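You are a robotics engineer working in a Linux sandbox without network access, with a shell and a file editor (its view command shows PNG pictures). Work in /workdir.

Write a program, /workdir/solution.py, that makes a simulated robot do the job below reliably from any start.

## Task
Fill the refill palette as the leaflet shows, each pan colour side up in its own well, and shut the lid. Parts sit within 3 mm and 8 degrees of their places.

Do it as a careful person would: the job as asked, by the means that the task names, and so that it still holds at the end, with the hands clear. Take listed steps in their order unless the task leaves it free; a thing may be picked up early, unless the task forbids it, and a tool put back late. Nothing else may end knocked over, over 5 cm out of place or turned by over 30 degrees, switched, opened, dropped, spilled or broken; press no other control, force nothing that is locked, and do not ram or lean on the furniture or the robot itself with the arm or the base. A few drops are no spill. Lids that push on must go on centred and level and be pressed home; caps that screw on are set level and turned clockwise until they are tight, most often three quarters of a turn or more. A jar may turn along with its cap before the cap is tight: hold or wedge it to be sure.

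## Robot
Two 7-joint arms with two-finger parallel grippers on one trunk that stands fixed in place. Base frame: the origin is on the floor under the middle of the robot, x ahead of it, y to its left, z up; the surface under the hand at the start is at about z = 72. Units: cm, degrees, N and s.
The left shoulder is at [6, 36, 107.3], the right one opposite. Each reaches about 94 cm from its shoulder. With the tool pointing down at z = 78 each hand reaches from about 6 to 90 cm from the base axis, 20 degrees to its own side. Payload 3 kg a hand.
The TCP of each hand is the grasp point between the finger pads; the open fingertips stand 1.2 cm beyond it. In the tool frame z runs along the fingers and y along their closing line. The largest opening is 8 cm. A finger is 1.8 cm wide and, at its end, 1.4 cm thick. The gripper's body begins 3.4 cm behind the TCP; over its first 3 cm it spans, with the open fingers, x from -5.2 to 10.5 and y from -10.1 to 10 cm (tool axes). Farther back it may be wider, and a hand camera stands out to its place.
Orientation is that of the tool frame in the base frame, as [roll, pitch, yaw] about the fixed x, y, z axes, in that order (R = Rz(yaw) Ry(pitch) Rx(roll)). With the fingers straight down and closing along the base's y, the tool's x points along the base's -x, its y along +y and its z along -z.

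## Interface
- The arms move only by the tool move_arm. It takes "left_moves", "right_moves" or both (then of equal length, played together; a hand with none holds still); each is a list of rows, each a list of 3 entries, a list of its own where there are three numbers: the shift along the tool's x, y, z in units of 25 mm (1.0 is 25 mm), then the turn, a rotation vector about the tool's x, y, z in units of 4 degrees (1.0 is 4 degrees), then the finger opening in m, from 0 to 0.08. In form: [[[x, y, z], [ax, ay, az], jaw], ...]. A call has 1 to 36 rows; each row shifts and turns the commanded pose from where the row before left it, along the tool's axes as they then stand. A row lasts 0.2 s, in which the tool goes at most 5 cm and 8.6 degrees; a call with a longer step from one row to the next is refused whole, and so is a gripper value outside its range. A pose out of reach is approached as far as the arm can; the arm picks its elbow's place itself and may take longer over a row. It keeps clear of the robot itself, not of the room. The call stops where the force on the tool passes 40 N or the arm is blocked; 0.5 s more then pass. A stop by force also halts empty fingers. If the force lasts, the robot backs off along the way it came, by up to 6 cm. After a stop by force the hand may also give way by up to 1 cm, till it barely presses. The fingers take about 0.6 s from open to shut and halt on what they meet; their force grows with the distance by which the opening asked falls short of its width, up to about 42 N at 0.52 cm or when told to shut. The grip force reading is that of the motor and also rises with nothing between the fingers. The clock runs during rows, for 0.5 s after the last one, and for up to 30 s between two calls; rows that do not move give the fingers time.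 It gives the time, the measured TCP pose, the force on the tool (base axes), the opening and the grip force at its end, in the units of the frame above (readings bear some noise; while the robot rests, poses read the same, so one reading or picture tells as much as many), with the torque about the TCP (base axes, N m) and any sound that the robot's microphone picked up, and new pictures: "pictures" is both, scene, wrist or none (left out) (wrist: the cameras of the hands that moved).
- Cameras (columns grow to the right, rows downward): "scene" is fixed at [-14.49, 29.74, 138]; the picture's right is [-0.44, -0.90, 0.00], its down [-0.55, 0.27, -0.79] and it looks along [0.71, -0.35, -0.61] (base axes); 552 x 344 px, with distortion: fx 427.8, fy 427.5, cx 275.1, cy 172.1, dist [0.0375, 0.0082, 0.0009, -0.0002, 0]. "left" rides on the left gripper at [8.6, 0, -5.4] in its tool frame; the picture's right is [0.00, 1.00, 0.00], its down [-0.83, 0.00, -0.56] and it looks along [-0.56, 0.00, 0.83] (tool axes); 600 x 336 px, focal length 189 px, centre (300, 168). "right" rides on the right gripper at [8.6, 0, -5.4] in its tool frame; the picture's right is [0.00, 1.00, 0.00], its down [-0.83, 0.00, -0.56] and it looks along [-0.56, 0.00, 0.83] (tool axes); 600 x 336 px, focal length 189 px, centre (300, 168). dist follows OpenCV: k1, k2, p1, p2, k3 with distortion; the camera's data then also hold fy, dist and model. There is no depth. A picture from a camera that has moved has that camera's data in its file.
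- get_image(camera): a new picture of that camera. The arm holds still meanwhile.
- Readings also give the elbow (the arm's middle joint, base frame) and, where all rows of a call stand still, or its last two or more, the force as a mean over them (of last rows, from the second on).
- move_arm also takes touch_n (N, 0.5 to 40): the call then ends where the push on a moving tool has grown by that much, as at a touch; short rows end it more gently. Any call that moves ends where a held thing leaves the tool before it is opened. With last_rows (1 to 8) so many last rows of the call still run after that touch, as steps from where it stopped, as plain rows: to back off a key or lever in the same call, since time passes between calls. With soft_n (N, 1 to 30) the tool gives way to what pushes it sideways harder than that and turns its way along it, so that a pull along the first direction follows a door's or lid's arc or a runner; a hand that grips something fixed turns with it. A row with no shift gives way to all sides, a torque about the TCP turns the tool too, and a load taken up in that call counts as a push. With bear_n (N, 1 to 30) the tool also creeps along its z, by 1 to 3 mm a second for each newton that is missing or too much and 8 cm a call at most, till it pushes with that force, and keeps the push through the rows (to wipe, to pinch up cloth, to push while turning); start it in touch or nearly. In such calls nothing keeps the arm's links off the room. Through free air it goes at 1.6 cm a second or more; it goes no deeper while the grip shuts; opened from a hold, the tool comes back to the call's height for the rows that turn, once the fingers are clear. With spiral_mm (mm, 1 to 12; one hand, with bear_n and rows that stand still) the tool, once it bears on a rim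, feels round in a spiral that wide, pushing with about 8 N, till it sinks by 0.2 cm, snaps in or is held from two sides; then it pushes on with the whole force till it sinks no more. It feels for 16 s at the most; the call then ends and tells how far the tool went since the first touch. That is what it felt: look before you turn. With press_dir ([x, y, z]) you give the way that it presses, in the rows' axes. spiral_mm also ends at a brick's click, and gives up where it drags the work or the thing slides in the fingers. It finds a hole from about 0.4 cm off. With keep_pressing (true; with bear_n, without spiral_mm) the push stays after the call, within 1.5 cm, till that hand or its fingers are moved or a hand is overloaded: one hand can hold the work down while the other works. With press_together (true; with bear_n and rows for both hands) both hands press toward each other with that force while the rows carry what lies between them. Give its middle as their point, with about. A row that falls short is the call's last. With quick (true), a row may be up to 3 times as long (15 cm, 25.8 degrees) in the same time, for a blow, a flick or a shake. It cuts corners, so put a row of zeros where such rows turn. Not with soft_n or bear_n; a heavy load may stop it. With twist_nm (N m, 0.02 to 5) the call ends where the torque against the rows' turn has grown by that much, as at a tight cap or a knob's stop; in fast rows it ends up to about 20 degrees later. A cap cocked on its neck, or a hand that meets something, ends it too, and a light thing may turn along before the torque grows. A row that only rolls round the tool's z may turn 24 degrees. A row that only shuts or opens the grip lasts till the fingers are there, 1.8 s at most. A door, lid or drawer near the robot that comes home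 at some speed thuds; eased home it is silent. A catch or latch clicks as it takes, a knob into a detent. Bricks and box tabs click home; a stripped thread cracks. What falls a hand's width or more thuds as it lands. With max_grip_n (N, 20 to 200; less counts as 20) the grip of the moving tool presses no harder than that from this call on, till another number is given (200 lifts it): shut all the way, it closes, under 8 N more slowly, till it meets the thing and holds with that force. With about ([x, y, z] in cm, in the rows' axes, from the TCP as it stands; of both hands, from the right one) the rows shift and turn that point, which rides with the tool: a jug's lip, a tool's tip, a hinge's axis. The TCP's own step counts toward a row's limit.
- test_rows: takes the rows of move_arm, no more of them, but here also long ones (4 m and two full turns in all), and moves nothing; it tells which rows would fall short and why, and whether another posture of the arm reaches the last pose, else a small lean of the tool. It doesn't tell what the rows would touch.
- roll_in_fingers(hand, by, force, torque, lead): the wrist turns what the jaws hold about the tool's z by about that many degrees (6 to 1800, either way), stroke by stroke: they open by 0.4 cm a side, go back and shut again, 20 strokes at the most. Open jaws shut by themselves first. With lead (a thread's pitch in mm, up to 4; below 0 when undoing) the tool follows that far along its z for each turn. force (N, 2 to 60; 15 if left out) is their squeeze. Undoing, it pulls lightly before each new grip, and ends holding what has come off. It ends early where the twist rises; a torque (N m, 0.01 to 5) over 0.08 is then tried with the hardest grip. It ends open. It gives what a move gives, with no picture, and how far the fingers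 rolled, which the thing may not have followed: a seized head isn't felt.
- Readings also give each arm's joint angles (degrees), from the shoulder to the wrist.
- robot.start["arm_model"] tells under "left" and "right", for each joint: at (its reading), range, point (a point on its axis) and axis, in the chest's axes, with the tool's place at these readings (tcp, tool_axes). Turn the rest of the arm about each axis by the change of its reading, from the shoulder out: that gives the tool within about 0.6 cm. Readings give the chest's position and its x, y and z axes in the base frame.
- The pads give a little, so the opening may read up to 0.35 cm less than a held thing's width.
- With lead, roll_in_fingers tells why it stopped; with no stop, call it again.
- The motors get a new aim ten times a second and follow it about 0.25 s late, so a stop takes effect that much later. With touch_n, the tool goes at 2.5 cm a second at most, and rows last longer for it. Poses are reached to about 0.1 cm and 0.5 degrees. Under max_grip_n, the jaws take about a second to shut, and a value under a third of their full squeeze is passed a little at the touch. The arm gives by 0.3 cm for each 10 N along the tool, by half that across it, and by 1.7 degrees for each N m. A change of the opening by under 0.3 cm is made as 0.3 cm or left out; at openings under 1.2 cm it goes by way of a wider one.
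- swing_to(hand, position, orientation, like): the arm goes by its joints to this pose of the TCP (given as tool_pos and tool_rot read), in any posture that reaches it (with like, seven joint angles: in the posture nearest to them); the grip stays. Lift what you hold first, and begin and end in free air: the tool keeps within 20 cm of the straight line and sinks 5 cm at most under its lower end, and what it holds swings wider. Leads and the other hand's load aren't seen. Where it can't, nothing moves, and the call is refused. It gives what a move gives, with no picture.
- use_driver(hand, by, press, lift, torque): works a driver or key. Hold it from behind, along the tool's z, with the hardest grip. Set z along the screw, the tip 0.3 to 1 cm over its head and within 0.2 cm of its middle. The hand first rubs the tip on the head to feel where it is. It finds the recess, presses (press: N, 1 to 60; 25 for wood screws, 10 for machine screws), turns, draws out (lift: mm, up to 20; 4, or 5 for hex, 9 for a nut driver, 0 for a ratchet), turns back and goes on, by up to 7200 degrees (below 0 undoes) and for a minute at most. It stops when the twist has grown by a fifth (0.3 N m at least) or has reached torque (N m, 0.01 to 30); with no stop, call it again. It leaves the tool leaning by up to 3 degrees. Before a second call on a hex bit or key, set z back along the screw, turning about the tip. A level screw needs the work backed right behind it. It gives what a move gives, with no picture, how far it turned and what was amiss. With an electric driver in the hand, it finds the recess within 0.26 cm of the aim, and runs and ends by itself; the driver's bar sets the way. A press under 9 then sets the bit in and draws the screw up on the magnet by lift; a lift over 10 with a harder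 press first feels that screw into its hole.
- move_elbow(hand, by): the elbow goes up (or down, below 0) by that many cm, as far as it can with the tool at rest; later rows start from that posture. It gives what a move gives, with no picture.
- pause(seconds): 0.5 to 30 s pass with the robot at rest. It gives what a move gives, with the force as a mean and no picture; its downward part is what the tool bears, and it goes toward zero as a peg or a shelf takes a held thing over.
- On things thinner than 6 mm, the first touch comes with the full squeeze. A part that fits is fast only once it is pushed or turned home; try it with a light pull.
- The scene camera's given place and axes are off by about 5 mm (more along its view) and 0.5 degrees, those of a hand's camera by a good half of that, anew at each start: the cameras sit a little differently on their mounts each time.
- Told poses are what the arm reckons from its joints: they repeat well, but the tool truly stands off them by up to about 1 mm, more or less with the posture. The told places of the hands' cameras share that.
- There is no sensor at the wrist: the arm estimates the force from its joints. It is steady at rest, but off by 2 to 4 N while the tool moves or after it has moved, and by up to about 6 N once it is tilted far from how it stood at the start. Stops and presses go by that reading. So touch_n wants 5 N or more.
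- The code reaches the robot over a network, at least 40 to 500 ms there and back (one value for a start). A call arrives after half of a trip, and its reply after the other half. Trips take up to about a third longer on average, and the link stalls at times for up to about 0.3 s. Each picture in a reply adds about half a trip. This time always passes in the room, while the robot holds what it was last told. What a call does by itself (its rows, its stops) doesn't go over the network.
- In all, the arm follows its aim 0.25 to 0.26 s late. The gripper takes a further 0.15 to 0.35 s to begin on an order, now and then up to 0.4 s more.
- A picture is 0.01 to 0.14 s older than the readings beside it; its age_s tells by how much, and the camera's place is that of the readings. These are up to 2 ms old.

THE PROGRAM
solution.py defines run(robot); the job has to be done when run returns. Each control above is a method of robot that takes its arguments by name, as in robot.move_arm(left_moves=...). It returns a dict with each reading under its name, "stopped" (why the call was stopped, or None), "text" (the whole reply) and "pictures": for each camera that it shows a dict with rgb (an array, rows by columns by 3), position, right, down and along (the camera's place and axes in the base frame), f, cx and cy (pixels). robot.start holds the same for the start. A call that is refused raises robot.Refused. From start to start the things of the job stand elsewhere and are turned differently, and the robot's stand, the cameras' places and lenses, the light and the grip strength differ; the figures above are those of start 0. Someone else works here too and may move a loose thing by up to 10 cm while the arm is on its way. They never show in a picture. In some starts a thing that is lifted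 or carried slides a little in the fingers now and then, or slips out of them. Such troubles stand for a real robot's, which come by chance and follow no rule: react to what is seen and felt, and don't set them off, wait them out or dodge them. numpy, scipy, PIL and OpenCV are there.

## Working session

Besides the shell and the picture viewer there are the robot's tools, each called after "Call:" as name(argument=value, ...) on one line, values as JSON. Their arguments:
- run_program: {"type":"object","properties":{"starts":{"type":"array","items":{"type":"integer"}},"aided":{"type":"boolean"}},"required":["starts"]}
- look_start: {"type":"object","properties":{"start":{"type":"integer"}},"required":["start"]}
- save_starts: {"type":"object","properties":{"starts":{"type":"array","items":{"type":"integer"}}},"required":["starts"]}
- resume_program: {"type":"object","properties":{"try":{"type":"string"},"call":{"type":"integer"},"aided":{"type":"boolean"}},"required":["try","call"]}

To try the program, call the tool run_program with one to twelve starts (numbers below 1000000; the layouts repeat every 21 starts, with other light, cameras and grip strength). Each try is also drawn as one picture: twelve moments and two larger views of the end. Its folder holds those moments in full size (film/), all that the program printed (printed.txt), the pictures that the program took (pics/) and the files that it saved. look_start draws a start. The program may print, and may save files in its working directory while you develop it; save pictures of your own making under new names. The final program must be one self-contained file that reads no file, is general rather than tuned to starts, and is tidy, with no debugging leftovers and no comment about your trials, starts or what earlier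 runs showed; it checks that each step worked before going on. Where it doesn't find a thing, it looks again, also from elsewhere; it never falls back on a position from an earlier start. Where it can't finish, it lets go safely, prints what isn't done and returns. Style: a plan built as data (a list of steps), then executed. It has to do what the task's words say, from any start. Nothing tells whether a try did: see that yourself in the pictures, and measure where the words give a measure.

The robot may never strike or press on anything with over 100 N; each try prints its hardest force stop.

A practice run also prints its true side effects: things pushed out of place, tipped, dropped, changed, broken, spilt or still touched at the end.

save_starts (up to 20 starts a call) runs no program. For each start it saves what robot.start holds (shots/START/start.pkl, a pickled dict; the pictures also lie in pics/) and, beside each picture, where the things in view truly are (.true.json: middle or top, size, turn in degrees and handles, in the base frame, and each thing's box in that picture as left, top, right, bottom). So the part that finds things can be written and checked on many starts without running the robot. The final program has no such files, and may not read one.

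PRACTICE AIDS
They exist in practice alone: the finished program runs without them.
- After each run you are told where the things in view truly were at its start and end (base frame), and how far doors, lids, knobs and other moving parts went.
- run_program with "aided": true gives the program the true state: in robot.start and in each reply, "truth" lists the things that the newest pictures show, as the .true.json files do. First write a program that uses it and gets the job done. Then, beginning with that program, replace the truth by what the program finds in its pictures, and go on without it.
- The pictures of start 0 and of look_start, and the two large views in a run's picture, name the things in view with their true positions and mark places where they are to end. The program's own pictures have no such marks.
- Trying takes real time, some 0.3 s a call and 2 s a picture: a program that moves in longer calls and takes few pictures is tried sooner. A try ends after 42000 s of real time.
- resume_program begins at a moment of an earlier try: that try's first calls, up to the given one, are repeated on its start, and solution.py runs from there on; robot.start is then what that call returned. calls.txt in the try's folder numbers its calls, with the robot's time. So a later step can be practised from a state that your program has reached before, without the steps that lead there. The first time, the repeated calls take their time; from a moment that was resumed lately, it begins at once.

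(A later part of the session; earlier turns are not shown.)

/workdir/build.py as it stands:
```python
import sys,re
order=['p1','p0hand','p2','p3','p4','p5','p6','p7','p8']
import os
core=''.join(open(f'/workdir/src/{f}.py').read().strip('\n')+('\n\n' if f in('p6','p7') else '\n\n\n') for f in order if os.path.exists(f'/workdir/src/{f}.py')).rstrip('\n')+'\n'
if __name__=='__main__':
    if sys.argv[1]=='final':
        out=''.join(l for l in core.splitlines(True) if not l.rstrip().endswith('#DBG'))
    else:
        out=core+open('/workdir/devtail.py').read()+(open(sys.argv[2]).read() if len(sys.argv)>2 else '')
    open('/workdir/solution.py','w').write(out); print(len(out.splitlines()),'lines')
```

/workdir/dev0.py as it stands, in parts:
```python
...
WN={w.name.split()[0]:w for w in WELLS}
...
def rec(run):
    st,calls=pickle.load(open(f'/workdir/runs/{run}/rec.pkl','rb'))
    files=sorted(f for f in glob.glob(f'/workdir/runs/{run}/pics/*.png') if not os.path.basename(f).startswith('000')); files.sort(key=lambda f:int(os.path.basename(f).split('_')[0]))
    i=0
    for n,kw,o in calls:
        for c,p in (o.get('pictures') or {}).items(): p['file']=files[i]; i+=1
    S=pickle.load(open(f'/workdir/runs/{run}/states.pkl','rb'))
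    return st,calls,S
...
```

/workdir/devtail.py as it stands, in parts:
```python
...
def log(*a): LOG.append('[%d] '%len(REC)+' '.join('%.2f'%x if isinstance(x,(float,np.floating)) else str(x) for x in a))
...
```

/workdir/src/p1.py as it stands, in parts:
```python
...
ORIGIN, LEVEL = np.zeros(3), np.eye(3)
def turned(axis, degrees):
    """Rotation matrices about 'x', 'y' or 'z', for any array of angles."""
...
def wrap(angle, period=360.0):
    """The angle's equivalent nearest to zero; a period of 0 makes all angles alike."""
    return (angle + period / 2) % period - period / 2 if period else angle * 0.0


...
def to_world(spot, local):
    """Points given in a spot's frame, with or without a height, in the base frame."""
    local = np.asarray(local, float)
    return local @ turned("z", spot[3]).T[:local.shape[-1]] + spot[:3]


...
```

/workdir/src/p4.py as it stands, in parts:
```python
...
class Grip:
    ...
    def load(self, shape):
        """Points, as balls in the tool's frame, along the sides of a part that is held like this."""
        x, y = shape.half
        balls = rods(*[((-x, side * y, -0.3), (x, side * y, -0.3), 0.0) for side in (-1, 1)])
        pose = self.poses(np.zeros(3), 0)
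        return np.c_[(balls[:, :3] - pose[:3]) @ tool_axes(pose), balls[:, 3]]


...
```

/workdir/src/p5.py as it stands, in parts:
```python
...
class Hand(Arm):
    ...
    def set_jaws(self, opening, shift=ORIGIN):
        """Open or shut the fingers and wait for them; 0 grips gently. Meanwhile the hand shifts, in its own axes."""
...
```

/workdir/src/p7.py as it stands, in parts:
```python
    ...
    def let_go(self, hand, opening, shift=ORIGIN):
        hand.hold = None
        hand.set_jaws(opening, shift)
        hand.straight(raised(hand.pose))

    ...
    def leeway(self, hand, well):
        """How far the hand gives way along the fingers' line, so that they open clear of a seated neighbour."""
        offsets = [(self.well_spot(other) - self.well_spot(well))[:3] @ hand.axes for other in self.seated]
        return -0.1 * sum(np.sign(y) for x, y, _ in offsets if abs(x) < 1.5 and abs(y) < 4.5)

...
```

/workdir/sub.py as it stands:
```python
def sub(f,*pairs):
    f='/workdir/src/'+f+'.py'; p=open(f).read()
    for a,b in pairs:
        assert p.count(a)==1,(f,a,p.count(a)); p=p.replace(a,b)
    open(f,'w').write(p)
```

```bash
cd /workdir && W=150 ./lg 016_start2 0 999 'STEP|TURN|TOPPLE|STANDING|FOUND|TROUBLE|STAGE|SLIP|survey|standing|40 N|passes' | sed -E 's/(TURN [a-z]+) [a-z]* ?(left|right).*/\1 \2/; s/(TOPPLE \[[^]]*\] [a-z]+).*/\1/' | head -70; ./sq 016_start2
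```

```text
[0] STEP raise the hands
[6] STEP find the palette and its parts
[21] survey [50. -7.75 72.65 180.] 0.87
[32] STEP calibrate the right hand's camera
[46] STEP spoil red
[46] STAGE red pan left G0,0 0 [73.45 9.8 73.48 140. 0.] [70. -2. 73.48 120. 0.] 22.87
[53] jaws 0.00 2.53 21.40 None [73.47 9.76 73.45 139.6 0.1]
[59] TURN red right
[72] SLIP red pan [71.22 -2.24 76.4 177.32 10.9] stopped in row 13 (right hand): the held thing left the tool 162.20
[72] TROUBLE spoil red the part slipped out
[72] STEP fill red
[78] standing [68.07 9.91 74.6 120.] 0.09
[78] FOUND red pan [72.22 -2.54 72.96 -5.83] 73.03 False
[140] standing [44.35 -8.94 74.6 90.] 0.11
[140] FOUND red pan [47.93 -13. 73.65 179.67] 72.65 False
[140] STEP spoil rose
[140] TURN rose left
[158] STANDING rose blush [34. 8.8 75.6 30.36]
[158] STEP fill rose
[164] standing [34.45 8.5 75.6 30.] 0.97
[164] TOPPLE [34.45 8.5 75.6 30.] left
[174] standing [31.45 5.65 76.25 60.] 0.05
[174] FOUND rose blush [33.24 7.44 73.5 2.31] 74.02 False
[174] STAGE rose blush right G0,0 0 [33.24 7.44 73.9 212.31 0.] [36. 12. 73.4 212.31 0.] 19.62
[198] standing [31.53 6.71 75.6 80.] 0.30
[198] FOUND rose blush [35.75 11.96 72.96 -1.69] 72.99 False
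[211] STEP spoil grey
[211] STAGE grey pan left G28,0 8 [84.85 2.9 73.76 -32. 28.] [76. -4. 73.76 -32. 28.] 31.25
[230] jaws 4.04 4.05 0.00 stopped in row 1 (left hand): the force on the tool passed its limit at 40 N (the readings are from after the stop) [75.98 -
[231] TURN grey right
[243] jaws 0.00 2.53 16.40 None [75.29 -3.7 73.72 328.69 49.9]
[254] TOPPLE [76.05 -2.2 74.6 270.14] right
[258] STEP fill grey
[265] standing [76.2 -4. 74.6 80.] 0.27
[265] FOUND grey pan [76.16 -4.67 72.85 1.43] 72.99 True
[265] TURN grey left
[282] TOPPLE [76.94 -5.62 74.6 120.15] right
[299] standing [75.59 -4.57 75.25 20.] 0.19
[299] FOUND grey pan [75.98 -3.9 72.93 30.27] 72.97 False
[315] STEP spoil white
[315] TURN white left
[333] TOPPLE [60.04 4.19 74.6 90.01] left
[338] STEP fill white
[345] standing [60.49 6.74 74.6 140.] 0.32
[345] FOUND white pan [60.12 6.3 72.96 -0.55] 73.01 True
[345] TURN white left
[350] jaws 0.00 2.53 16.40 None [60.04 7.11 73.69 270.88 50.]
[361] TOPPLE [59.99 4.29 74.6 89.89] left
[373] standing [60.29 6.69 74.6 150.] 0.33
[373] FOUND white pan [60. 6.35 73.02 -0.77] 73.06 False
[381] SLIP white pan [60.11 -7.78 76.58 112.83 -8.1] stopped in row 12 (left hand): the held thing left the tool 714.70
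[381] TROUBLE fill white the part slipped out
[389] standing [59.21 -4.78 75.25 30.] 0.95
[389] TOPPLE [59.21 -4.78 75.25 30.] left
[399] standing [60.71 -4.78 74.6 10.] 0.49
[399] FOUND white pan [60.02 -4.73 74.01 5.91] 74.38 False
[399] STAGE white pan left G0,0 0 [60.02 -4.73 74.61 95.91 0.] [58. 4. 73.6 95.91 0.] 20.15
[448] standing [59.34 -13.22 74.6 170.] 0.40
[448] FOUND white pan [60.2 -13.04 73.65 179.72] 72.65 False
[448] STEP spoil highlighter
[448] TURN highlighter left
[450] TROUBLE spoil highlighter it lay otherwise than it had seemed
[450] STEP fill highlighter
[450] TURN highlighter left
[469] TOPPLE [32.83 3.97 75.6 60.06] left
[479] standing [42.43 -7.73 75.6 100.] 0.38
[479] FOUND highlighter [34.68 5.51 72.93 18.87] 72.97 True
[479] TURN highlighter left
[498] TOPPLE [32.88 3.99 75.6 59.95] left
[508] standing [42.48 -7.71 75.6 100.] 0.38
 dz-0.03 dz-0.04 dz162.20
[78] SEAT re lG-8,0.4 dz0.01 now(0.07,0.05) 0.35@0,0 0.45@.13,0 0.43@-.13,0 0.36@0,.13 0.42@0,-.13 0.5@.27,0 0.5@-.27,0 0.51@.42,0 0.48@-.42,0 0.@0,0 ?Y dz0.04 dz-0.03
[198] SEAT r rG0,0 dz0.07 now(-0.05,0.01) -0.02@0,0 sits(0.05,0.04) dz0.01 dz0.01 dz-0.01
[299] SEAT g lG-8,0.4 dz-0.04 now(0.01,0.02) -0.02@0,0 sits(-0.05,-0.04) dz0.01 dz-0.02
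[373] SEAT w lG-8,0.4 dz0.02 dz714.70 ?N(0.02,-0.13,-0.72,-0.69,0.47) dz0.05
[412] SEAT w lG-8,0.4 dz-0. now(-0.2,0.03) 0.34@0,0 0.34@.13,0 0.44@-.13,0 -0.03@0,.13 ?Y dz0.02 ?N(-0.07,-0.2,-0.21,0.02,0.21) dz-0. ?N(0.15,0.03,-0.27,-0.14,0.24)
[508] SEAT h lG0,0 dz0.06 now(0.01,0.02)
```

```bash
cd /workdir && W=200 ./lg 016_start2 79 98 | grep -v -E ' way | fit square' | cut -c1-170; W=200 ./lg 016_start2 132 135 | grep -v ' fit ' | cut -c1-170;  grep -E '^\[(227|228|229|230|231)\] (play|jaws|put)' runs/016_start2/log.txt | cut -c1-250; python - <<'E'
from dev0 import *
st,calls,S=rec('016_start2'); print(calls[229][2]['text'][:900])
E
```

```text
[79] play right 26 [34.05 -35.23 114.05 180. 0.1] err [0.05 -0.23 0.05 0. 0.1] 7.99 [-1.1, -0.8, -0.7] t 178.70 sw -9.15 ey -32.50 twist -5.67 
[80] play left 21 [72.5 -1.78 77.5 84.77 -7.9] err [0.24 0.36 -0.09 0.6 0.1] 3.72 [-0.4, -0.2, 0.5] t 183.80 sw 6.38 ey 22.40 twist 1.86 
[81] play left 1 [72.3 -2.14 77.64 84.03 -8.] err [0.04 0. 0.05 -0.14 -0.] 3.72 [0.3, -0.4, -0.2] t 184.60 sw 6.53 ey 22.42 twist 1.86 
[83] play left 3 [72.22 -2.08 74.92 84.03 -8.1] err [-0.02 0. 0.03 -0.08 -0.1] 3.72 [-0.8, -0.3, 1.2] t 186.00 sw 6.77 ey 22.20 twist 1.96 
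[84] play left 4 [72.23 -2.09 73.92 83.96 -7.8] err [-0.01 -0.01 0.03 -0.14 0.2] 3.72 [-0.2, -1.2, 0.3] t 187.40 sw 6.88 ey 22.10 twist 1.96 
[85] jaws 0.00 2.51 20.90 None [72.25 -2.06 73.9 84.07 -7.8]
[85] held [-0.3 -0.01 0.95 -89.97] [0.01 0.02 0.01 -0.03 0.2] None
[86] play left 3 [72.21 -2.01 76.58 84.16 -7.8] err [-0.03 0.07 -0.01 0.06 0.2] 2.51 [-0.3, 0.0, -1.2] t 190.80 sw 6.81 ey 22.31 twist 1.96 
[87] play left 11 [48.01 -12.93 76.59 90.11 -8.4] err [0.02 -0.18 -0. 0.14 -0.4] 2.51 [-1.0, -1.8, -1.8] t 193.70 sw 4.58 ey 16.98 twist 2.79 
[88] held now [-0.22 0.05 0.94 0.18] [0.07 0.05 -0.01 0.18]
[88] palette [50.03 -7.8 72.65 179.67] [-0.01 0.15 0. -0.3] 15 16 True 0.38
[89] play left 2 [47.97 -12.45 75.32 89.61 -8.3] err [0.02 0.06 -0.03 -0.06 0.1] 2.51 [-0.3, -1.0, -0.9] t 195.00 sw 4.93 ey 16.89 twist 3.04 
[90] play left 1 [47.93 -12.53 75.37 89.61 -8.3] err [-0.02 -0.02 0.02 -0.06 0.1] 2.51 [0.4, -1.1, -1.3] t 195.80 sw 4.86 ey 16.91 twist 3.04 
[91] play left 8 [48. -12.5 74.9 89.61 -8.3] err [0.05 0.01 0.5 -0.06 0.1] 2.51 [0.4, -1.4, -0.7] stopped in row 8 (left hand): the force on the tool changed by as much a
[91] down [0.05 0.01 0.35 -0.06 0.1] (0, 0)
[92] play left 1 [47.97 -12.53 75.28 89.57 -8.7] err [-0.03 -0.03 -0.02 -0.04 -0.4] 2.51 [0.3, -1.6, -1.4] t 198.80 sw 4.72 ey 16.79 twist 2.44 
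[93] play left 1 [47.98 -12.34 75.41 90.11 -8.3] err [0.03 0.04 0.06 0.44 0.1] 2.51 [0.1, -1.3, -0.8] t 199.60 sw 4.20 ey 16.72 twist 2.16 
[94] play left 1 [47.96 -12.36 75.29 89.61 -8.3] err [0.01 0.02 -0.06 -0.06 0.1] 2.51 [-0.3, -0.8, -0.6] t 200.40 sw 4.36 ey 16.71 twist 2.22 
[95] play left 1 [47.89 -12.44 75.42 89.61 -8.3] err [-0.06 -0.06 0.07 -0.06 0.1] 2.51 [-0.4, -0.8, -0.8] t 201.20 sw 4.35 ey 16.71 twist 2.28 
[96] play left 1 [47.96 -12.38 75.28 89.67 -8.7] err [0.01 -0. -0.07 -0. -0.3] 2.51 [0.1, -0.6, -0.2] t 202.00 sw 4.78 ey 16.90 twist 2.35 
[97] play left 7 [47.99 -12.41 75. 89.61 -8.3] err [0.04 -0.03 0.6 -0.06 0.1] 2.51 [0.3, -1.5, 1.1] stopped in row 7 (left hand): the force on the tool changed by as much
[97] down [0.04 -0.03 0.45 -0.06 0.1] (0.13, 0)
[98] play left 1 [47.9 -12.33 75.36 89.66 -8.1] err [-0.09 0.08 -0.04 0.04 0.2] 2.51 [0.1, -1.9, -0.9] t 204.80 sw 4.49 ey 16.80 twist 2.32 
[132] play left 7 [47.91 -12.53 74.55 89.97 -8.3] err [-0.04 -0.02 0.15 0.3 0.1] 2.51 [-0.9, -1.0, 2.2] t 240.70 sw 5.04 ey 16.60 twist 3.20 
[132] down [-0.04 -0.02 0. 0.3 0.1] (0, 0)
[133] jaws 2.82 2.84 0.00 None [47.89 -12.52 74.53 89.97 -8.2]
[134] play left 4 [47.92 -12.47 78.28 89.97 -8.3] err [0.03 0.05 0.05 -0. -0.1] 2.84 [-1.3, -1.2, -0.2] t 244.00 sw 4.77 ey 17.80 twist 3.01 
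[134] way [[47.9, -12.6, 87.2, 90.0, 0.0]]
[135] play left 4 [47.92 -12.59 87.26 90. -0.1] err [-0.03 -0.03 0.05 0. -0.1] 7.96 [-0.7, -1.6, -0.1] t 245.50 sw 1.83 ey 19.12 twist 1.71 
[227] play left 5 [ 76.    -4.06  76.52 -31.9   28.2 ] err [ 0.   -0.06  0.06  0.1   0.2 ] 2.53 [-0.4, -0.6, -0.4] None t 408.60 sw -0.08 ey 19.99 twist -1.73 
[228] play left 2 [ 76.03  -4.    74.67 -31.85  28.2 ] err [ 0.03  0.   -0.09  0.15  0.2 ] 2.53 [0.3, 0.0, 1.0] None t 409.90 sw 0.10 ey 20.00 twist -1.61 
[229] play left 8 [ 76.05  -4.03  73.77 -31.81  27.8 ] err [ 0.05 -0.03  0.31  0.19 -0.2 ] 2.53 [-1.7, 0.6, 3.8] None t 412.10 sw 0.10 ey 19.89 twist -1.61 
[229] put [ 0.05 -0.03  0.01  0.19 -0.2 ] [ 76.04  -4.02  73.   -31.81]
[230] jaws 4.04 4.05 0.00 stopped in row 1 (left hand): the force on the tool passed its limit at 40 N (the readings are from after the stop); the commanded pose is now the measured one [ 75.98  -3.97  73.53 -31.84  27.8 ]
[231] play left 4 [ 75.97  -3.93  77.19 -31.81  27.7 ] err [-0.01  0.04 -0.04  0.03 -0.1 ] 4.05 [2.1, -1.6, -1.4] None t 414.70 sw 0.28 ey 20.30 twist -0.92 
time_s: 413.3
left_tool_pos: [75.98, -3.97, 73.53]
left_tool_rot: [179.7, -27.8, -31.7]
left_wrist_force: [-0.6, -1.1, 1.2]
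left_mean force: [-2.35, 0.96, 4.89]
left_wrist_torque: [0.02, 0.06, -0.12]
left_width: 4.05
left_grasp_force: 0.0
left_joint angles: [29.4, 67.0, 0.6, 73.3, 3.6, 12.0, -185.6]
left_elbow: [34.08, 19.99, 112.09]
right_tool_pos: [34.07, -34.97, 114.04]
right_tool_rot: [-179.7, -0.1, -179.9]
right_wrist_force: [-2.2, -0.8, 0.2]
right_mean force: [-2.13, -0.6, 0.75]
right_wrist_torque: [-0.01, -0.21, -0.02]
right_width: 7.94
right_grasp_force: 0.1
right_joint angles: [-5.0, -52.4, 5.4, 152.0, 4.1, 80.5, -2.4]
right_elbow: [-13.9, -33.5, 133.1]
left joints allow a turn about the tool's z of: [50.0, -330.0]
chest position: [-0.01, -0.0, 107.31]
chest axes: [[1.0, 0.0, 0.0], [0.0, 1.0, 0.0], [0.0, 0.0, 1.0]]
stops so far: 1, the hardest at 40 N
stopped in row 1 (left hand
```

```bash
cd /workdir && cat > t20.py <<'E'
from dev0 import *
# held part: belief against truth at the look over the well
for run in sys.argv[1:]:
    st,calls,S=rec(run); L=open(f'runs/{run}/log.txt').read().splitlines(); c=None; o=None
    for l in L:
        if ' SEAT ' in l: n=l.split()[2]; w=WN[n]; side='right' if ' right ' in l else 'left'
        if re.match(r'\[\d+\] held \[',l): held=np.array(re.search(r'held \[(.*?)\]',l)[1].split(),float)
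        m=re.match(r'\[(\d+)\] palette \[(.*?)\]',l)
        if m and calls[int(m[1])-1][0]=='get_image' and 'n' in dir() and n:
            r=calls[int(m[1])-1][2]; p=next(x[2] for x in calls[int(m[1])-1::-1] if side+'_width' in x[2])
            if p[side+'_grasp_force']<10: continue
            T={t['name']:t for t in r.get('truth') or []}; t=next((t for k,t in T.items() if k.startswith(n)),None); P=T.get('refill palette')
            if t is None or P is None: continue
            R=Rotation.from_euler('xyz',p[side+'_tool_rot'],degrees=True).as_matrix(); h=np.degrees(np.arctan2(R[0,1],-R[1,1])); Z=turned('z',h)
            pal=np.array(m[2].split(),float); key=next(k for k in t if k in('middle','centre','center'))
            if o is None: print(t); o=1
            tk=next(k for k in t if 'turn' in k)
            part=(np.array(t[key])-(np.array(p[side+'_tool_pos'])+R@held[:3]))@Z
            well=(to_world(np.r_[P[key],P[tk]],w.place)-to_world(pal,w.place))@Z
            print(m[1],n,side,'part',part[:2],'well',well[:2],'miss',(part-well)[:2],'yaw part %.1f pal %.1f'%(wrap(t[tk]-h,90),wrap(P[tk]-pal[3])),t.get('tilt'))
E
python t20.py 016_start2
```

```text
{'name': 'red eyeshadow pan', 'centre': [48.0, -13.4, 75.2], 'size': [2.6, 2.6, 1.0], 'yaw': 90.0, 'tilt': 1, 'foot_top_z': [74.7, 75.7]}Traceback (most recent call last):
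  File "/workdir/t20.py", line 17, in <module>
    tk=next(k for k in t if 'turn' in k)
StopIteration
```

```bash
cd /workdir && sed -i "s/tk=next(k for k in t if 'turn' in k)/tk='yaw'/; s/            if o is None: print(t); o=1//" t20.py && python t20.py 016_start2 014_start1 | head -40
```

```text
88 red left part [-0.03  0.  ] well [-0.01  0.  ] miss [-0.02  0.  ] yaw part -0.1 pal 0.3 1
206 rose right part [-0.05 -0.  ] well [-0.02 -0.01] miss [-0.03  0.01] yaw part 25.9 pal 0.0 0
310 grey left part [-0.02  0.  ] well [-0.02 -0.01] miss [-0.    0.01] yaw part -0.1 pal 0.3 0
420 white left part [-0.12 -0.04] well [ 0.07 -0.  ] miss [-0.19 -0.04] yaw part 0.5 pal 0.3 0
519 highlighter left part [-0.11  0.08] well [0.05 0.1 ] miss [-0.16 -0.02] yaw part 31.1 pal 0.3 0
59 white left part [-0.    0.05] well [ 0.01 -0.06] miss [-0.02  0.11] yaw part 0.4 pal 0.4 1
76 yellow left part [0.01 0.06] well [-0.02 -0.06] miss [0.03 0.12] yaw part 0.5 pal 0.4 1
171 orange left part [-0.09 -0.04] well [0.   0.05] miss [-0.09 -0.09] yaw part 0.3 pal 0.1 1
209 red left part [ 0.02 -0.12] well [-0.07 -0.05] miss [ 0.1  -0.07] yaw part -0.4 pal 0.4 0
231 pink left part [-0.02  0.02] well [-0.06  0.02] miss [ 0.04 -0.  ] yaw part 0.6 pal 0.3 1
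248 brown left part [ 0.01 -0.02] well [-0.07 -0.06] miss [0.08 0.04] yaw part -0.6 pal 0.3 1
288 green left part [0.08 0.  ] well [-0.01 -0.05] miss [0.09 0.06] yaw part -0.2 pal 0.1 0
334 teal left part [-0.01  0.  ] well [0.01 0.02] miss [-0.02 -0.02] yaw part -0.2 pal 0.1 0
426 teal left part [-0.    0.03] well [0.06 0.02] miss [-0.06  0.01] yaw part 0.0 pal 0.2 1
446 blue left part [0.02 0.01] well [0.05 0.03] miss [-0.02 -0.02] yaw part 0.1 pal 0.2 0
515 purple left part [-0.04  0.02] well [-0.01 -0.03] miss [-0.02  0.05] yaw part 0.2 pal 0.2 1
530 grey left part [-0.07 -0.06] well [-0.    0.02] miss [-0.07 -0.08] yaw part 0.2 pal 0.3 2
580 black left part [0.12 0.03] well [-0.02 -0.06] miss [0.15 0.08] yaw part 0.3 pal 0.3 0
655 highlighter right part [-0.02 -0.03] well [-0.02 -0.06] miss [0.01 0.03] yaw part 40.5 pal 0.5 0
695 rose right part [0.01 0.06] well [-0.    0.02] miss [0.01 0.04] yaw part 44.7 pal 0.5 0
708 peach right part [-0.04  0.03] well [0.05 0.03] miss [-0.09  0.  ] yaw part 22.6 pal 0.5 1
```

```bash
cd /workdir && python - <<'E'
from sub import sub
sub('p7',('''    def let_go(self, hand, opening, shift=ORIGIN):
        hand.hold = None
        hand.set_jaws(opening, shift)
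''','''    def let_go(self, hand, opening, aside=0.0):
        """Ease off, so that the fingers do not spring down as they open, and rise."""
        hand.hold = None
        hand.set_jaws(opening, 0.1 * hand.axes[2] + (0, aside, 0))
'''),('''[shape],
                    (0, self.leeway(hand, well), -0.12))''','''[shape], self.leeway(hand, well))'''))
E
cat > t21.py <<'E'
import pickle,glob,sys,numpy as np
# things that jumped while not held
for d in sorted(sum((glob.glob('runs/'+p+'*') for p in sys.argv[1:]),[])):
    try: st,calls=pickle.load(open(d+'/rec.pkl','rb'))
    except Exception: continue
    last={t['name']:(0,np.array(t['centre']),t['yaw']) for t in st.get('truth') or []}; near={}; out=[]
    for i,(n,kw,o) in enumerate(calls):
        for h in ('left','right'):
            if h+'_tool_pos' in o:
                for k,(j,p,y) in last.items(): near[k]=min(near.get(k,99),np.linalg.norm(o[h+'_tool_pos']-p))
        if n!='get_image': continue
        for t in o.get('truth') or []:
            k=t['name']; p=np.array(t['centre'])
            if k in last and np.linalg.norm(p-last[k][1])>2 and (near.get(k,99)>3 or 'palette' in k): out.append('%s %d-%d moved %.1f turn %.0f near %.0f'%(k.split()[0],last[k][0],i+1,np.linalg.norm(p-last[k][1]),t['yaw']-last[k][2],near.get(k,99)))
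            last[k]=(i+1,p,t['yaw']); near[k]=99
    if last: print(d[5:],out)
E
python t21.py 00 01
```

```text
012_start18 []
012_start7 []
013_start0 []
013_start18 []
014_start1 []
014_start3 []
014_start7 ['black 65-77 moved 6.4 turn 3 near 7']
014_start9 []
015_start18 ['white 110-113 moved 9.1 turn 4 near 5']
016_start2 []
```

```bash
cd /workdir && cp -r src src_c6b && python build.py dev && python -m pyflakes solution.py 2>/dev/null | head
```

```text
1982 lines
```

Call:
run_program(starts=[4,5,6,8], aided=true)

```text
start 4: the program ran to its end; ended at 990 s after 562 calls; force stops 0; side effects: none; picture: runs/017_start4/film.png
truly, at the start (base frame, cm): refill palette middle [47.2, -12.6, 72.6], turned -85.0 degrees; white eyeshadow pan middle [65.8, 9.1, 72.5], turned 166.0 degrees; yellow eyeshadow pan middle [62.4, -10.3, 72.5], turned -140.0 degrees; orange eyeshadow pan middle [79.6, -22.8, 72.5], turned -79.0 degrees; red eyeshadow pan middle [75.7, -7.4, 72.5], turned -84.0 degrees; pink eyeshadow pan middle [61.8, -23.7, 72.5], turned -179.0 degrees; brown eyeshadow pan middle [78.7, 15.1, 72.5], turned 25.0 degrees; green eyeshadow pan middle [65.3, -2.0, 72.5], turned 102.0 degrees; teal eyeshadow pan middle [77.6, 7.7, 72.5], turned 43.0 degrees; blue eyeshadow pan middle [60.8, 8.3, 72.5], turned -84.0 degrees; purple eyeshadow pan middle [61.5, 2.9, 72.5], turned 104.0 degrees; grey eyeshadow pan middle [61.2, 14.5, 72.5], turned 93.0 degrees; black eyeshadow pan middle [85.2, 12.3, 72.5], turned -38.0 degrees; highlighter pan middle [47.0, 6.8, 72.5], turned 160.0 degrees; rose blush pan middle [40.0, 6.1, 72.5], turned 92.0 degrees; peach blush pan middle [32.6, -22.4, 72.5], turned 123.0 degrees
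truly, at the end (base frame, cm): refill palette middle [47.2, -12.4, 72.6], turned -85.0 degrees; white eyeshadow pan middle [51.4, -1.6, 73.2], turned 5.0 degrees; yellow eyeshadow pan middle [51.8, -5.7, 73.2], turned -85.0 degrees; orange eyeshadow pan middle [52.2, -9.8, 73.2], turned -84.0 degrees; red eyeshadow pan middle [52.5, -13.9, 73.2], turned -175.0 degrees; pink eyeshadow pan middle [52.9, -18.0, 73.2], turned 5.0 degrees; brown eyeshadow pan middle [53.3, -22.1, 73.2], turned 5.0 degrees; green eyeshadow pan middle [47.4, -2.0, 73.2], turned 95.0 degrees; teal eyeshadow pan middle [47.8, -6.1, 73.2], turned 5.0 degrees; blue eyeshadow pan middle [48.2, -10.2, 73.2], turned 5.0 degrees; purple eyeshadow pan middle [48.5, -14.3, 73.2], turned 95.0 degrees; grey eyeshadow pan middle [48.9, -18.3, 73.2], turned 95.0 degrees; black eyeshadow pan middle [49.3, -22.5, 73.2], turned 5.0 degrees; highlighter pan middle [43.4, -3.9, 73.1], turned 166.0 degrees; rose blush pan middle [44.0, -9.8, 73.1], turned 97.0 degrees; peach blush pan middle [44.4, -15.5, 73.1], turned 127.0 degrees
The palette is filled and its lid is shut.
562 calls; slips 1 troubles 2 []

start 5: the program ran to its end; ended at 1024 s after 528 calls; force stops 0; side effects: none; picture: runs/017_start5/film.png
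truly, at the start (base frame, cm): refill palette middle [55.9, -7.8, 72.6], turned -170.0 degrees; white eyeshadow pan middle [76.4, -10.3, 72.5], turned -155.0 degrees; yellow eyeshadow pan middle [71.5, 5.8, 72.5], turned -11.0 degrees; orange eyeshadow pan middle [63.2, 8.9, 72.5], turned -120.0 degrees; red eyeshadow pan middle [80.8, -3.5, 72.5], turned 54.0 degrees; pink eyeshadow pan middle [85.2, 3.0, 72.5], turned 104.0 degrees; brown eyeshadow pan middle [88.5, 8.0, 72.5], turned -16.0 degrees; green eyeshadow pan middle [82.4, -17.1, 72.5], turned -173.0 degrees; teal eyeshadow pan middle [48.5, -22.3, 72.5], turned 166.0 degrees; blue eyeshadow pan middle [50.7, 6.2, 72.5], turned -5.0 degrees; purple eyeshadow pan middle [51.2, 14.7, 72.5], turned 160.0 degrees; grey eyeshadow pan middle [58.1, 12.4, 72.5], turned 8.0 degrees; black eyeshadow pan middle [68.6, -22.5, 72.5], turned 159.0 degrees; highlighter pan middle [31.5, -9.3, 72.5], turned -39.0 degrees; rose blush pan middle [37.7, -4.9, 72.5], turned -4.0 degrees; peach blush pan middle [44.8, 10.2, 72.5], turned 65.0 degrees
truly, at the end (base frame, cm): refill palette middle [56.7, -7.6, 72.6], turned -170.0 degrees; white eyeshadow pan middle [67.7, -10.9, 73.2], turned -80.0 degrees; yellow eyeshadow pan middle [63.6, -11.6, 73.2], turned 10.0 degrees; orange eyeshadow pan middle [59.6, -12.4, 73.2], turned -170.0 degrees; red eyeshadow pan middle [55.6, -13.0, 73.2], turned 100.0 degrees; pink eyeshadow pan middle [51.6, -13.8, 73.2], turned 100.0 degrees; brown eyeshadow pan middle [47.5, -14.5, 73.2], turned 10.0 degrees; green eyeshadow pan middle [67.0, -7.0, 73.2], turned -170.0 degrees; teal eyeshadow pan middle [63.0, -7.7, 73.2], turned 100.0 degrees; blue eyeshadow pan middle [59.0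, -8.4, 73.2], turned 10.0 degrees; purple eyeshadow pan middle [55.0, -9.2, 73.2], turned -170.0 degrees; grey eyeshadow pan middle [50.9, -9.8, 73.2], turned 10.0 degrees; black eyeshadow pan middle [46.8, -10.6, 73.2], turned -170.0 degrees; highlighter pan middle [64.7, -3.1, 73.1], turned -13.0 degrees; rose blush pan middle [59.1, -4.2, 73.1], turned -39.0 degrees; peach blush pan middle [53.4, -5.2, 73.1], turned 60.0 degrees
The palette is filled and its lid is shut.
528 calls; slips 0 troubles 1 []

start 6: the program ran to its end; ended at 931 s after 487 calls; force stops 0; side effects: none; picture: runs/017_start6/film.png
truly, at the start (base frame, cm): refill palette middle [50.6, -10.9, 72.6], turned 33.0 degrees; white eyeshadow pan middle [71.4, -7.6, 72.5], turned -20.0 degrees; yellow eyeshadow pan middle [81.1, -9.7, 72.5], turned -161.0 degrees; orange eyeshadow pan middle [49.8, 16.1, 72.5], turned -139.0 degrees; red eyeshadow pan middle [70.7, 2.8, 72.5], turned -52.0 degrees; pink eyeshadow pan middle [69.3, -21.5, 72.5], turned 130.0 degrees; brown eyeshadow pan middle [43.0, 10.3, 72.5], turned -24.0 degrees; green eyeshadow pan middle [50.6, 7.3, 72.5], turned 137.0 degrees; teal eyeshadow pan middle [83.1, -2.5, 72.5], turned 23.0 degrees; blue eyeshadow pan middle [78.2, 9.5, 72.5], turned -170.0 degrees; purple eyeshadow pan middle [57.6, 9.6, 72.5], turned -134.0 degrees; grey eyeshadow pan middle [73.0, 15.1, 72.5], turned 120.0 degrees; black eyeshadow pan middle [66.6, 7.9, 72.5], turned 66.0 degrees; highlighter pan middle [28.9, -16.4, 72.5], turned -134.0 degrees; rose blush pan middle [36.2, 8.4, 72.5], turned -104.0 degrees; peach blush pan middle [28.3, 6.3, 72.5], turned 88.0 degrees
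truly, at the end (base frame, cm): refill palette middle [50.1, -11.4, 72.6], turned 33.0 degrees; white eyeshadow pan middle [38.7, -12.6, 73.2], turned -57.0 degrees; yellow eyeshadow pan middle [42.1, -10.4, 73.2], turned -57.0 degrees; orange eyeshadow pan middle [45.5, -8.1, 73.2], turned 123.0 degrees; red eyeshadow pan middle [48.9, -5.8, 73.2], turned -57.0 degrees; pink eyeshadow pan middle [52.4, -3.6, 73.2], turned -57.0 degrees; brown eyeshadow pan middle [55.8, -1.3, 73.2], turned 123.0 degrees; green eyeshadow pan middle [40.9, -16.0, 73.2], turned 123.0 degrees; teal eyeshadow pan middle [44.3, -13.7, 73.2], turned -57.0 degrees; blue eyeshadow pan middle [47.7, -11.5, 73.2], turned 123.0 degrees; purple eyeshadow pan middle [51.1, -9.2, 73.2], turned 124.0 degrees; grey eyeshadow pan middle [54.5, -7.0, 73.2], turned 33.0 degrees; black eyeshadow pan middle [58.0, -4.7, 73.2], turned 33.0 degrees; highlighter pan middle [44.5, -18.7, 73.1], turned -116.0 degrees; rose blush pan middle [49.3, -15.4, 73.1], turned -117.0 degrees; peach blush pan middle [54.2, -12.3, 73.1], turned 91.0 degrees
The palette is filled and its lid is shut.
487 calls; slips 1 troubles 1 []

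start 8: the program ran to its end; ended at 577 s after 248 calls; force stops 6, the hardest at 62 N; side effects: none; picture: runs/017_start8/film.png
truly, at the start (base frame, cm): refill palette middle [57.9, -6.0, 72.6], turned 180.0 degrees; white eyeshadow pan middle [86.0, -8.7, 72.5], turned -8.0 degrees; yellow eyeshadow pan middle [77.5, 1.0, 72.5], turned -57.0 degrees; orange eyeshadow pan middle [78.6, 16.5, 72.5], turned -120.0 degrees; red eyeshadow pan middle [50.3, 7.4, 72.5], turned -158.0 degrees; pink eyeshadow pan middle [76.6, -13.7, 72.5], turned 21.0 degrees; brown eyeshadow pan middle [72.6, -20.5, 72.5], turned 82.0 degrees; green eyeshadow pan middle [59.4, -22.8, 72.5], turned -128.0 degrees; teal eyeshadow pan middle [85.8, -1.0, 72.5], turned -170.0 degrees; blue eyeshadow pan middle [83.9, -21.7, 72.5], turned 16.0 degrees; purple eyeshadow pan middle [84.3, 11.9, 72.5], turned -88.0 degrees; grey eyeshadow pan middle [86.7, 4.3, 72.5], turned -58.0 degrees; black eyeshadow pan middle [72.8, 4.8, 72.5], turned 98.0 degrees; highlighter pan middle [34.5, -20.4, 72.5], turned 87.0 degrees; rose blush pan middle [66.9, 10.1, 72.5], turned 33.0 degrees; peach blush pan middle [58.6, 9.3, 72.5], turned 80.0 degrees
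truly, at the end (base frame, cm): refill palette middle [55.5, -16.9, 72.6], turned -124.0 degrees; white eyeshadow pan middle [65.6, -11.3, 73.2], turned 56.0 degrees; yellow eyeshadow pan middle [63.3, -14.8, 73.2], turned -34.0 degrees; orange eyeshadow pan middle [61.0, -18.2, 73.2], turned -34.0 degrees; red eyeshadow pan middle [58.7, -21.5, 73.2], turned -34.0 degrees; pink eyeshadow pan middle [52.0, 8.0, 72.5], turned 0.0 degrees; brown eyeshadow pan middle [72.6, -20.5, 72.5], turned 82.0 degrees; green eyeshadow pan middle [62.6, -26.0, 72.5], turned -124.0 degrees; teal eyeshadow pan middle [85.8, -1.0, 72.5], turned -170.0 degrees; blue eyeshadow pan middle [83.9, -21.7, 72.5], turned 16.0 degrees; purple eyeshadow pan middle [84.3, 11.9, 72.5], turned -88.0 degrees; grey eyeshadow pan middle [86.7, 4.3, 72.5], turned -58.0 degrees; black eyeshadow pan middle [72.8, 4.8, 72.5], turned 98.0 degrees; highlighter pan middle [34.5, -20.4, 72.5], turned 87.0 degrees; rose blush pan middle [66.9, 10.1, 72.5], turned 33.0 degrees; peach blush pan middle [58.6, 9.3, 72.5], turned 80.0 degrees
Not done: set the pink pan into its well (the palette is not where it was).
Not done: set the brown pan into its well (no hand can get at the lid).
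Not done: set the green pan into its well (no hand can get at the lid).
Not done: set the teal pan into its well (no hand can get at the lid).
Not done: set the blue pan into its well (no hand can get at the lid).
Not done: set the purple pan into its well (no hand can get at the lid).
Not done: set the grey pan into its well (no hand can get at the lid).
Not done: set the black pan into its well (no hand can get at the lid).
Not done: set the first applicator into its well (no hand can get at the lid).
Not done: set the second applicator into its well (no hand can get at the lid).
Not done: set the highlighter into its well (no hand can get at the lid).
Not done: set the rose blush into its well (no hand can get at the lid).
Not done: set the peach blush into its well (no hand can get at the lid).
Not done: set the bronzer into its well (no hand can get at the lid).
Not done: see every part in its well (no hand can get at the lid).
Not done: shut the lid (an earlier step is not done).
248 calls; slips 0 troubles 104 ['stops so far: 6, the hardest at 62 N']
```

```bash
cd /workdir && ./rs 017_start[456]; W=170 ./lg 017_start8 0 999 'STEP|TROUBLE|STAGE|SEAT|palette again|lid now|PUSH|passed its|FOUND' | head -34; python t21.py 017
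```

```text
== 017_start4
[76] lid now 55.12
[76] STAGE yellow pan left G-10,0 0 [62.35 -10.3 73.62 40. -10.] [54. 8. 73.62 60. -10.] 18.18
[92] STAGE pink pan right G0,0 0 [61.9 -23.8 73.48 360. 0.] [66. -10. 73.48 380. 0.] 21.91
[105] STAGE purple pan left G0,0 0 [61.45 2.9 73.48 20. 0.] [66. 6. 73.48 0. 0.] 18.10
[134] lid now 112.59
[236] TROUBLE green pan it lay otherwise than it had seemed
[236] STAGE green pan left G-18,0 0 [65.35 -2.03 73.7 11.97 -18.] [68. 14. 73.7 -8.03 -18.] 19.67
[340] FOUND grey pan [48.78 -18.27 73.65 274.65] 72.65 False
[340] STAGE black pan left G-18,0 0 [85.3 12.2 73.7 140. -18.] [78. 12. 73.7 140. -18.] 19.94
[394] FOUND first applicator [40.55 -7.05 73.42 93.95] 73.49 False
[421] FOUND second applicator [41.55 -18.52 73.55 275.07] 72.65 False
[499] FOUND peach blush [44.51 -15.53 73.65 275.29] 72.65 False
[508] SLIP bronzer [37.97 -2.2 76.4 1.9 -0.2] 
[508] TROUBLE bronzer the part slipped out
[515] FOUND bronzer [36.05 0.07 72.96 9.85] 72.99 False
[539] FOUND bronzer [45.01 -21.32 73.65 275.29] 72.65 False
[553] click
[560] lid now 0.71
[562] real 714.28 cpu 111.49
== 017_start5
[97] FOUND yellow pan [62.91 -11.77 73.65 190.05] 72.65 False
[116] STAGE red pan right G28,0 0 [80.8 -3.4 73.76 330. 28.] [76. 0. 73.76 330. 28.] 17.32
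[134] TROUBLE red pan it was not where it had been
[145] FOUND red pan [76.56 8.6 73.04 56.08] 73.12 False
[165] STAGE pink pan left G35,0 -8 [85.3 3.2 73.78 12. 35.] [78. 8. 73.78 12. 35.] 23.73
[199] STAGE brown pan left G42,0 0 [88.6 8.15 73.77 -10. 42.] [76. 8. 73.77 10. 42.] 24.80
[256] lid now 55.05
[256] STAGE teal pan left G20,0 0 [48.55 -22.3 73.72 80. 20.] [36. -18. 73.72 80. 20.] 19.59
[270] STAGE black pan right G0,0 0 [68.8 -22.45 73.48 240. 0.] [60. 6. 73.48 240. 0.] 17.20
[286] STAGE second applicator left G10,0 12 [38.8 -24.1 73.52 217. 10.] [66. 10. 73.52 197. 10.] 26.12
[315] lid now 112.24
[454] FOUND highlighter [64.81 -3.09 73.65 190.19] 72.65 False
[517] click
[524] lid now 0.19
[528] real 705.76 cpu 87.76
== 017_start6
[169] lid now 54.01
[169] STAGE green pan left G0,0 0 [50.5 7.25 73.48 140. 0.] [64. 14. 73.48 140. 0.] 16.36
[186] STAGE second applicator right G10,0 0 [33.25 -2.2 73.52 265. 10.] [72. 0. 73.52 265. 10.] 21.10
[212] lid now 111.79
[225] STAGE teal pan right G28,0 -8 [83.05 -2.35 73.76 382. 28.] [76. -4. 73.76 362. 28.] 20.62
[296] SLIP grey pan [54.62 -6.82 76.51 -56.5 -0.1] 
[296] TROUBLE grey pan the part slipped out
[304] FOUND grey pan [55.32 -5.57 74.11 39.04] 74.13 False
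[304] STAGE grey pan right G0,0 0 [55.32 -5.57 74.71 309.04 0.] [62. -18. 73.6 309.04 0.] 21.45
[473] FOUND first applicator [48.66 -19.71 73.55 33.38] 72.65 False
[479] play left 29 [54.21 -17.39 75.32 123.7 0.1] err [0.16 -0.04 2.27 0.32 0.1] 0.07 [0.0, 2.0, 1.3] 
[485] lid now 0.91
[487] real 695.07 cpu 116.09
[0] STEP raise the hands
[5] STEP find the palette and its parts
[31] STEP calibrate the right hand's camera
[33] palette again [57.83 -6.04 72.65 179.86] [0. 0. 0. 0.] 0.92
[45] STEP set the white pan into its well
[45] STAGE white pan right G35,0 -8 [85.9 -8.65 73.78 342. 35.] [72. 14. 73.78 342. 35.] 27.90
[56] SEAT white pan left G-8,0.4 [72.1 14.42 73.89 71.56 -8.] [67.98 -10.91 74.54 89.36 -8.] 14.38
[62] TROUBLE set the white pan into its well it was not where it had been
[69] FOUND white pan [71.97 13.95 72.95 70.24] 72.96 False
[69] SEAT white pan left G-8,0.4 [72.11 14.33 73.89 70.24 -8.] [68.09 -10.89 74.54 89.91 -8.] 10.41
[93] FOUND white pan [68.06 -11.28 73.65 179.8] 72.65 False
[93] STEP set the yellow pan into its well
[93] SEAT yellow pan left G-8,0.4 [77.3 1.45 73.89 120. -8.] [63.96 -10.86 74.54 89.8 -8.] 9.27
[112] STEP set the orange pan into its well
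[112] SEAT orange pan left G-8,0.4 [78.75 16.9 73.89 60. -8.] [59.92 -10.84 74.54 89.91 -8.] 9.27
[131] STEP set the red pan into its well
[131] SEAT red pan left G-8,0.4 [50.58 7.69 73.89 20. -8.] [55.82 -10.83 74.54 89.82 -8.] 10.09
[147] STEP set the pink pan into its well
[147] STAGE pink pan right G-10,0 0 [76.6 -13.75 73.62 380. -10.] [52. 8. 73.62 360. -10.] 21.23
[153] play right 31 [74.03 -16.67 87.29 380.04 -8.8] err [-2.57 -2.92 9.97 0.04 1.2] 4.98 [0.8, 1.0, 1.1] stopped in row 26 (right hand): the force on the tool passed its
[153] TROUBLE set the pink pan into its well the right hand was stopped: stopped in row 26 (right hand): the force on the tool passed its limit at 46 N (the readings are 
[153] STAGE pink pan right G-10,0 0 [76.6 -13.75 73.62 380. -10.] [52. 8. 73.62 360. -10.] 21.23
[154] play right 6 [77.44 -14.83 81.45 380.29 -10.] err [0.84 -1.08 4.13 0.29 0.] 3.72 [1.7, -2.2, 5.4] stopped in row 6 (right hand): the force on the tool passed its li
[154] TROUBLE set the pink pan into its well the right hand was stopped: stopped in row 6 (right hand): the force on the tool passed its limit at 46 N (the readings are f
[154] STAGE pink pan right G-10,0 0 [76.6 -13.75 73.62 380. -10.] [52. 8. 73.62 360. -10.] 21.23
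[155] play right 3 [77.95 -14.96 81.35 380.19 -10.8] err [1.35 -1.21 4.03 0.19 -0.8] 3.72 [1.3, -3.7, 6.8] stopped in row 3 (right hand): the force on the tool passed its
[155] TROUBLE set the pink pan into its well the right hand was stopped: stopped in row 3 (right hand): the force on the tool passed its limit at 62 N (the readings are f
[155] STAGE pink pan right G-10,0 0 [76.6 -13.75 73.62 380. -10.] [52. 8. 73.62 360. -10.] 21.23
[156] play right 3 [78.12 -14.92 81.4 379.88 -10.2] err [1.52 -1.17 4.08 -0.12 -0.2] 3.72 [0.5, -2.3, 6.2] stopped in row 3 (right hand): the force on the tool passed its
[156] TROUBLE set the pink pan into its well the right hand was stopped: stopped in row 3 (right hand): the force on the tool passed its limit at 48 N (the readings are f
[156] STAGE pink pan right G-10,0 0 [76.6 -13.75 73.62 380. -10.] [52. 8. 73.62 360. -10.] 21.23
[157] play right 3 [78.22 -14.81 81.36 380.17 -10.3] err [1.62 -1.06 4.04 0.17 -0.3] 3.72 [0.5, -1.8, 6.0] stopped in row 3 (right hand): the force on the tool passed its
[157] TROUBLE set the pink pan into its well the right hand was stopped: stopped in row 3 (right hand): the force on the tool passed its limit at 48 N (the readings are f
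[157] STAGE pink pan right G-10,0 0 [76.6 -13.75 73.62 380. -10.] [52. 8. 73.62 360. -10.] 21.23
017_start4 []
017_start5 []
017_start6 []
017_start8 ['refill 147-160 moved 11.2 turn -304 near 8', 'white 147-160 moved 2.5 turn 56 near 10', 'yellow 147-160 moved 3.7 turn 56 near 10', 'orange 147-160 moved 7.0 turn 56 near 7', 'red 147-160 moved 10.8 turn 56 near 5', 'green 147-160 moved 4.5 turn 4 near 14', 'pink 186-202 moved 19.4 turn 0 near 5']
```

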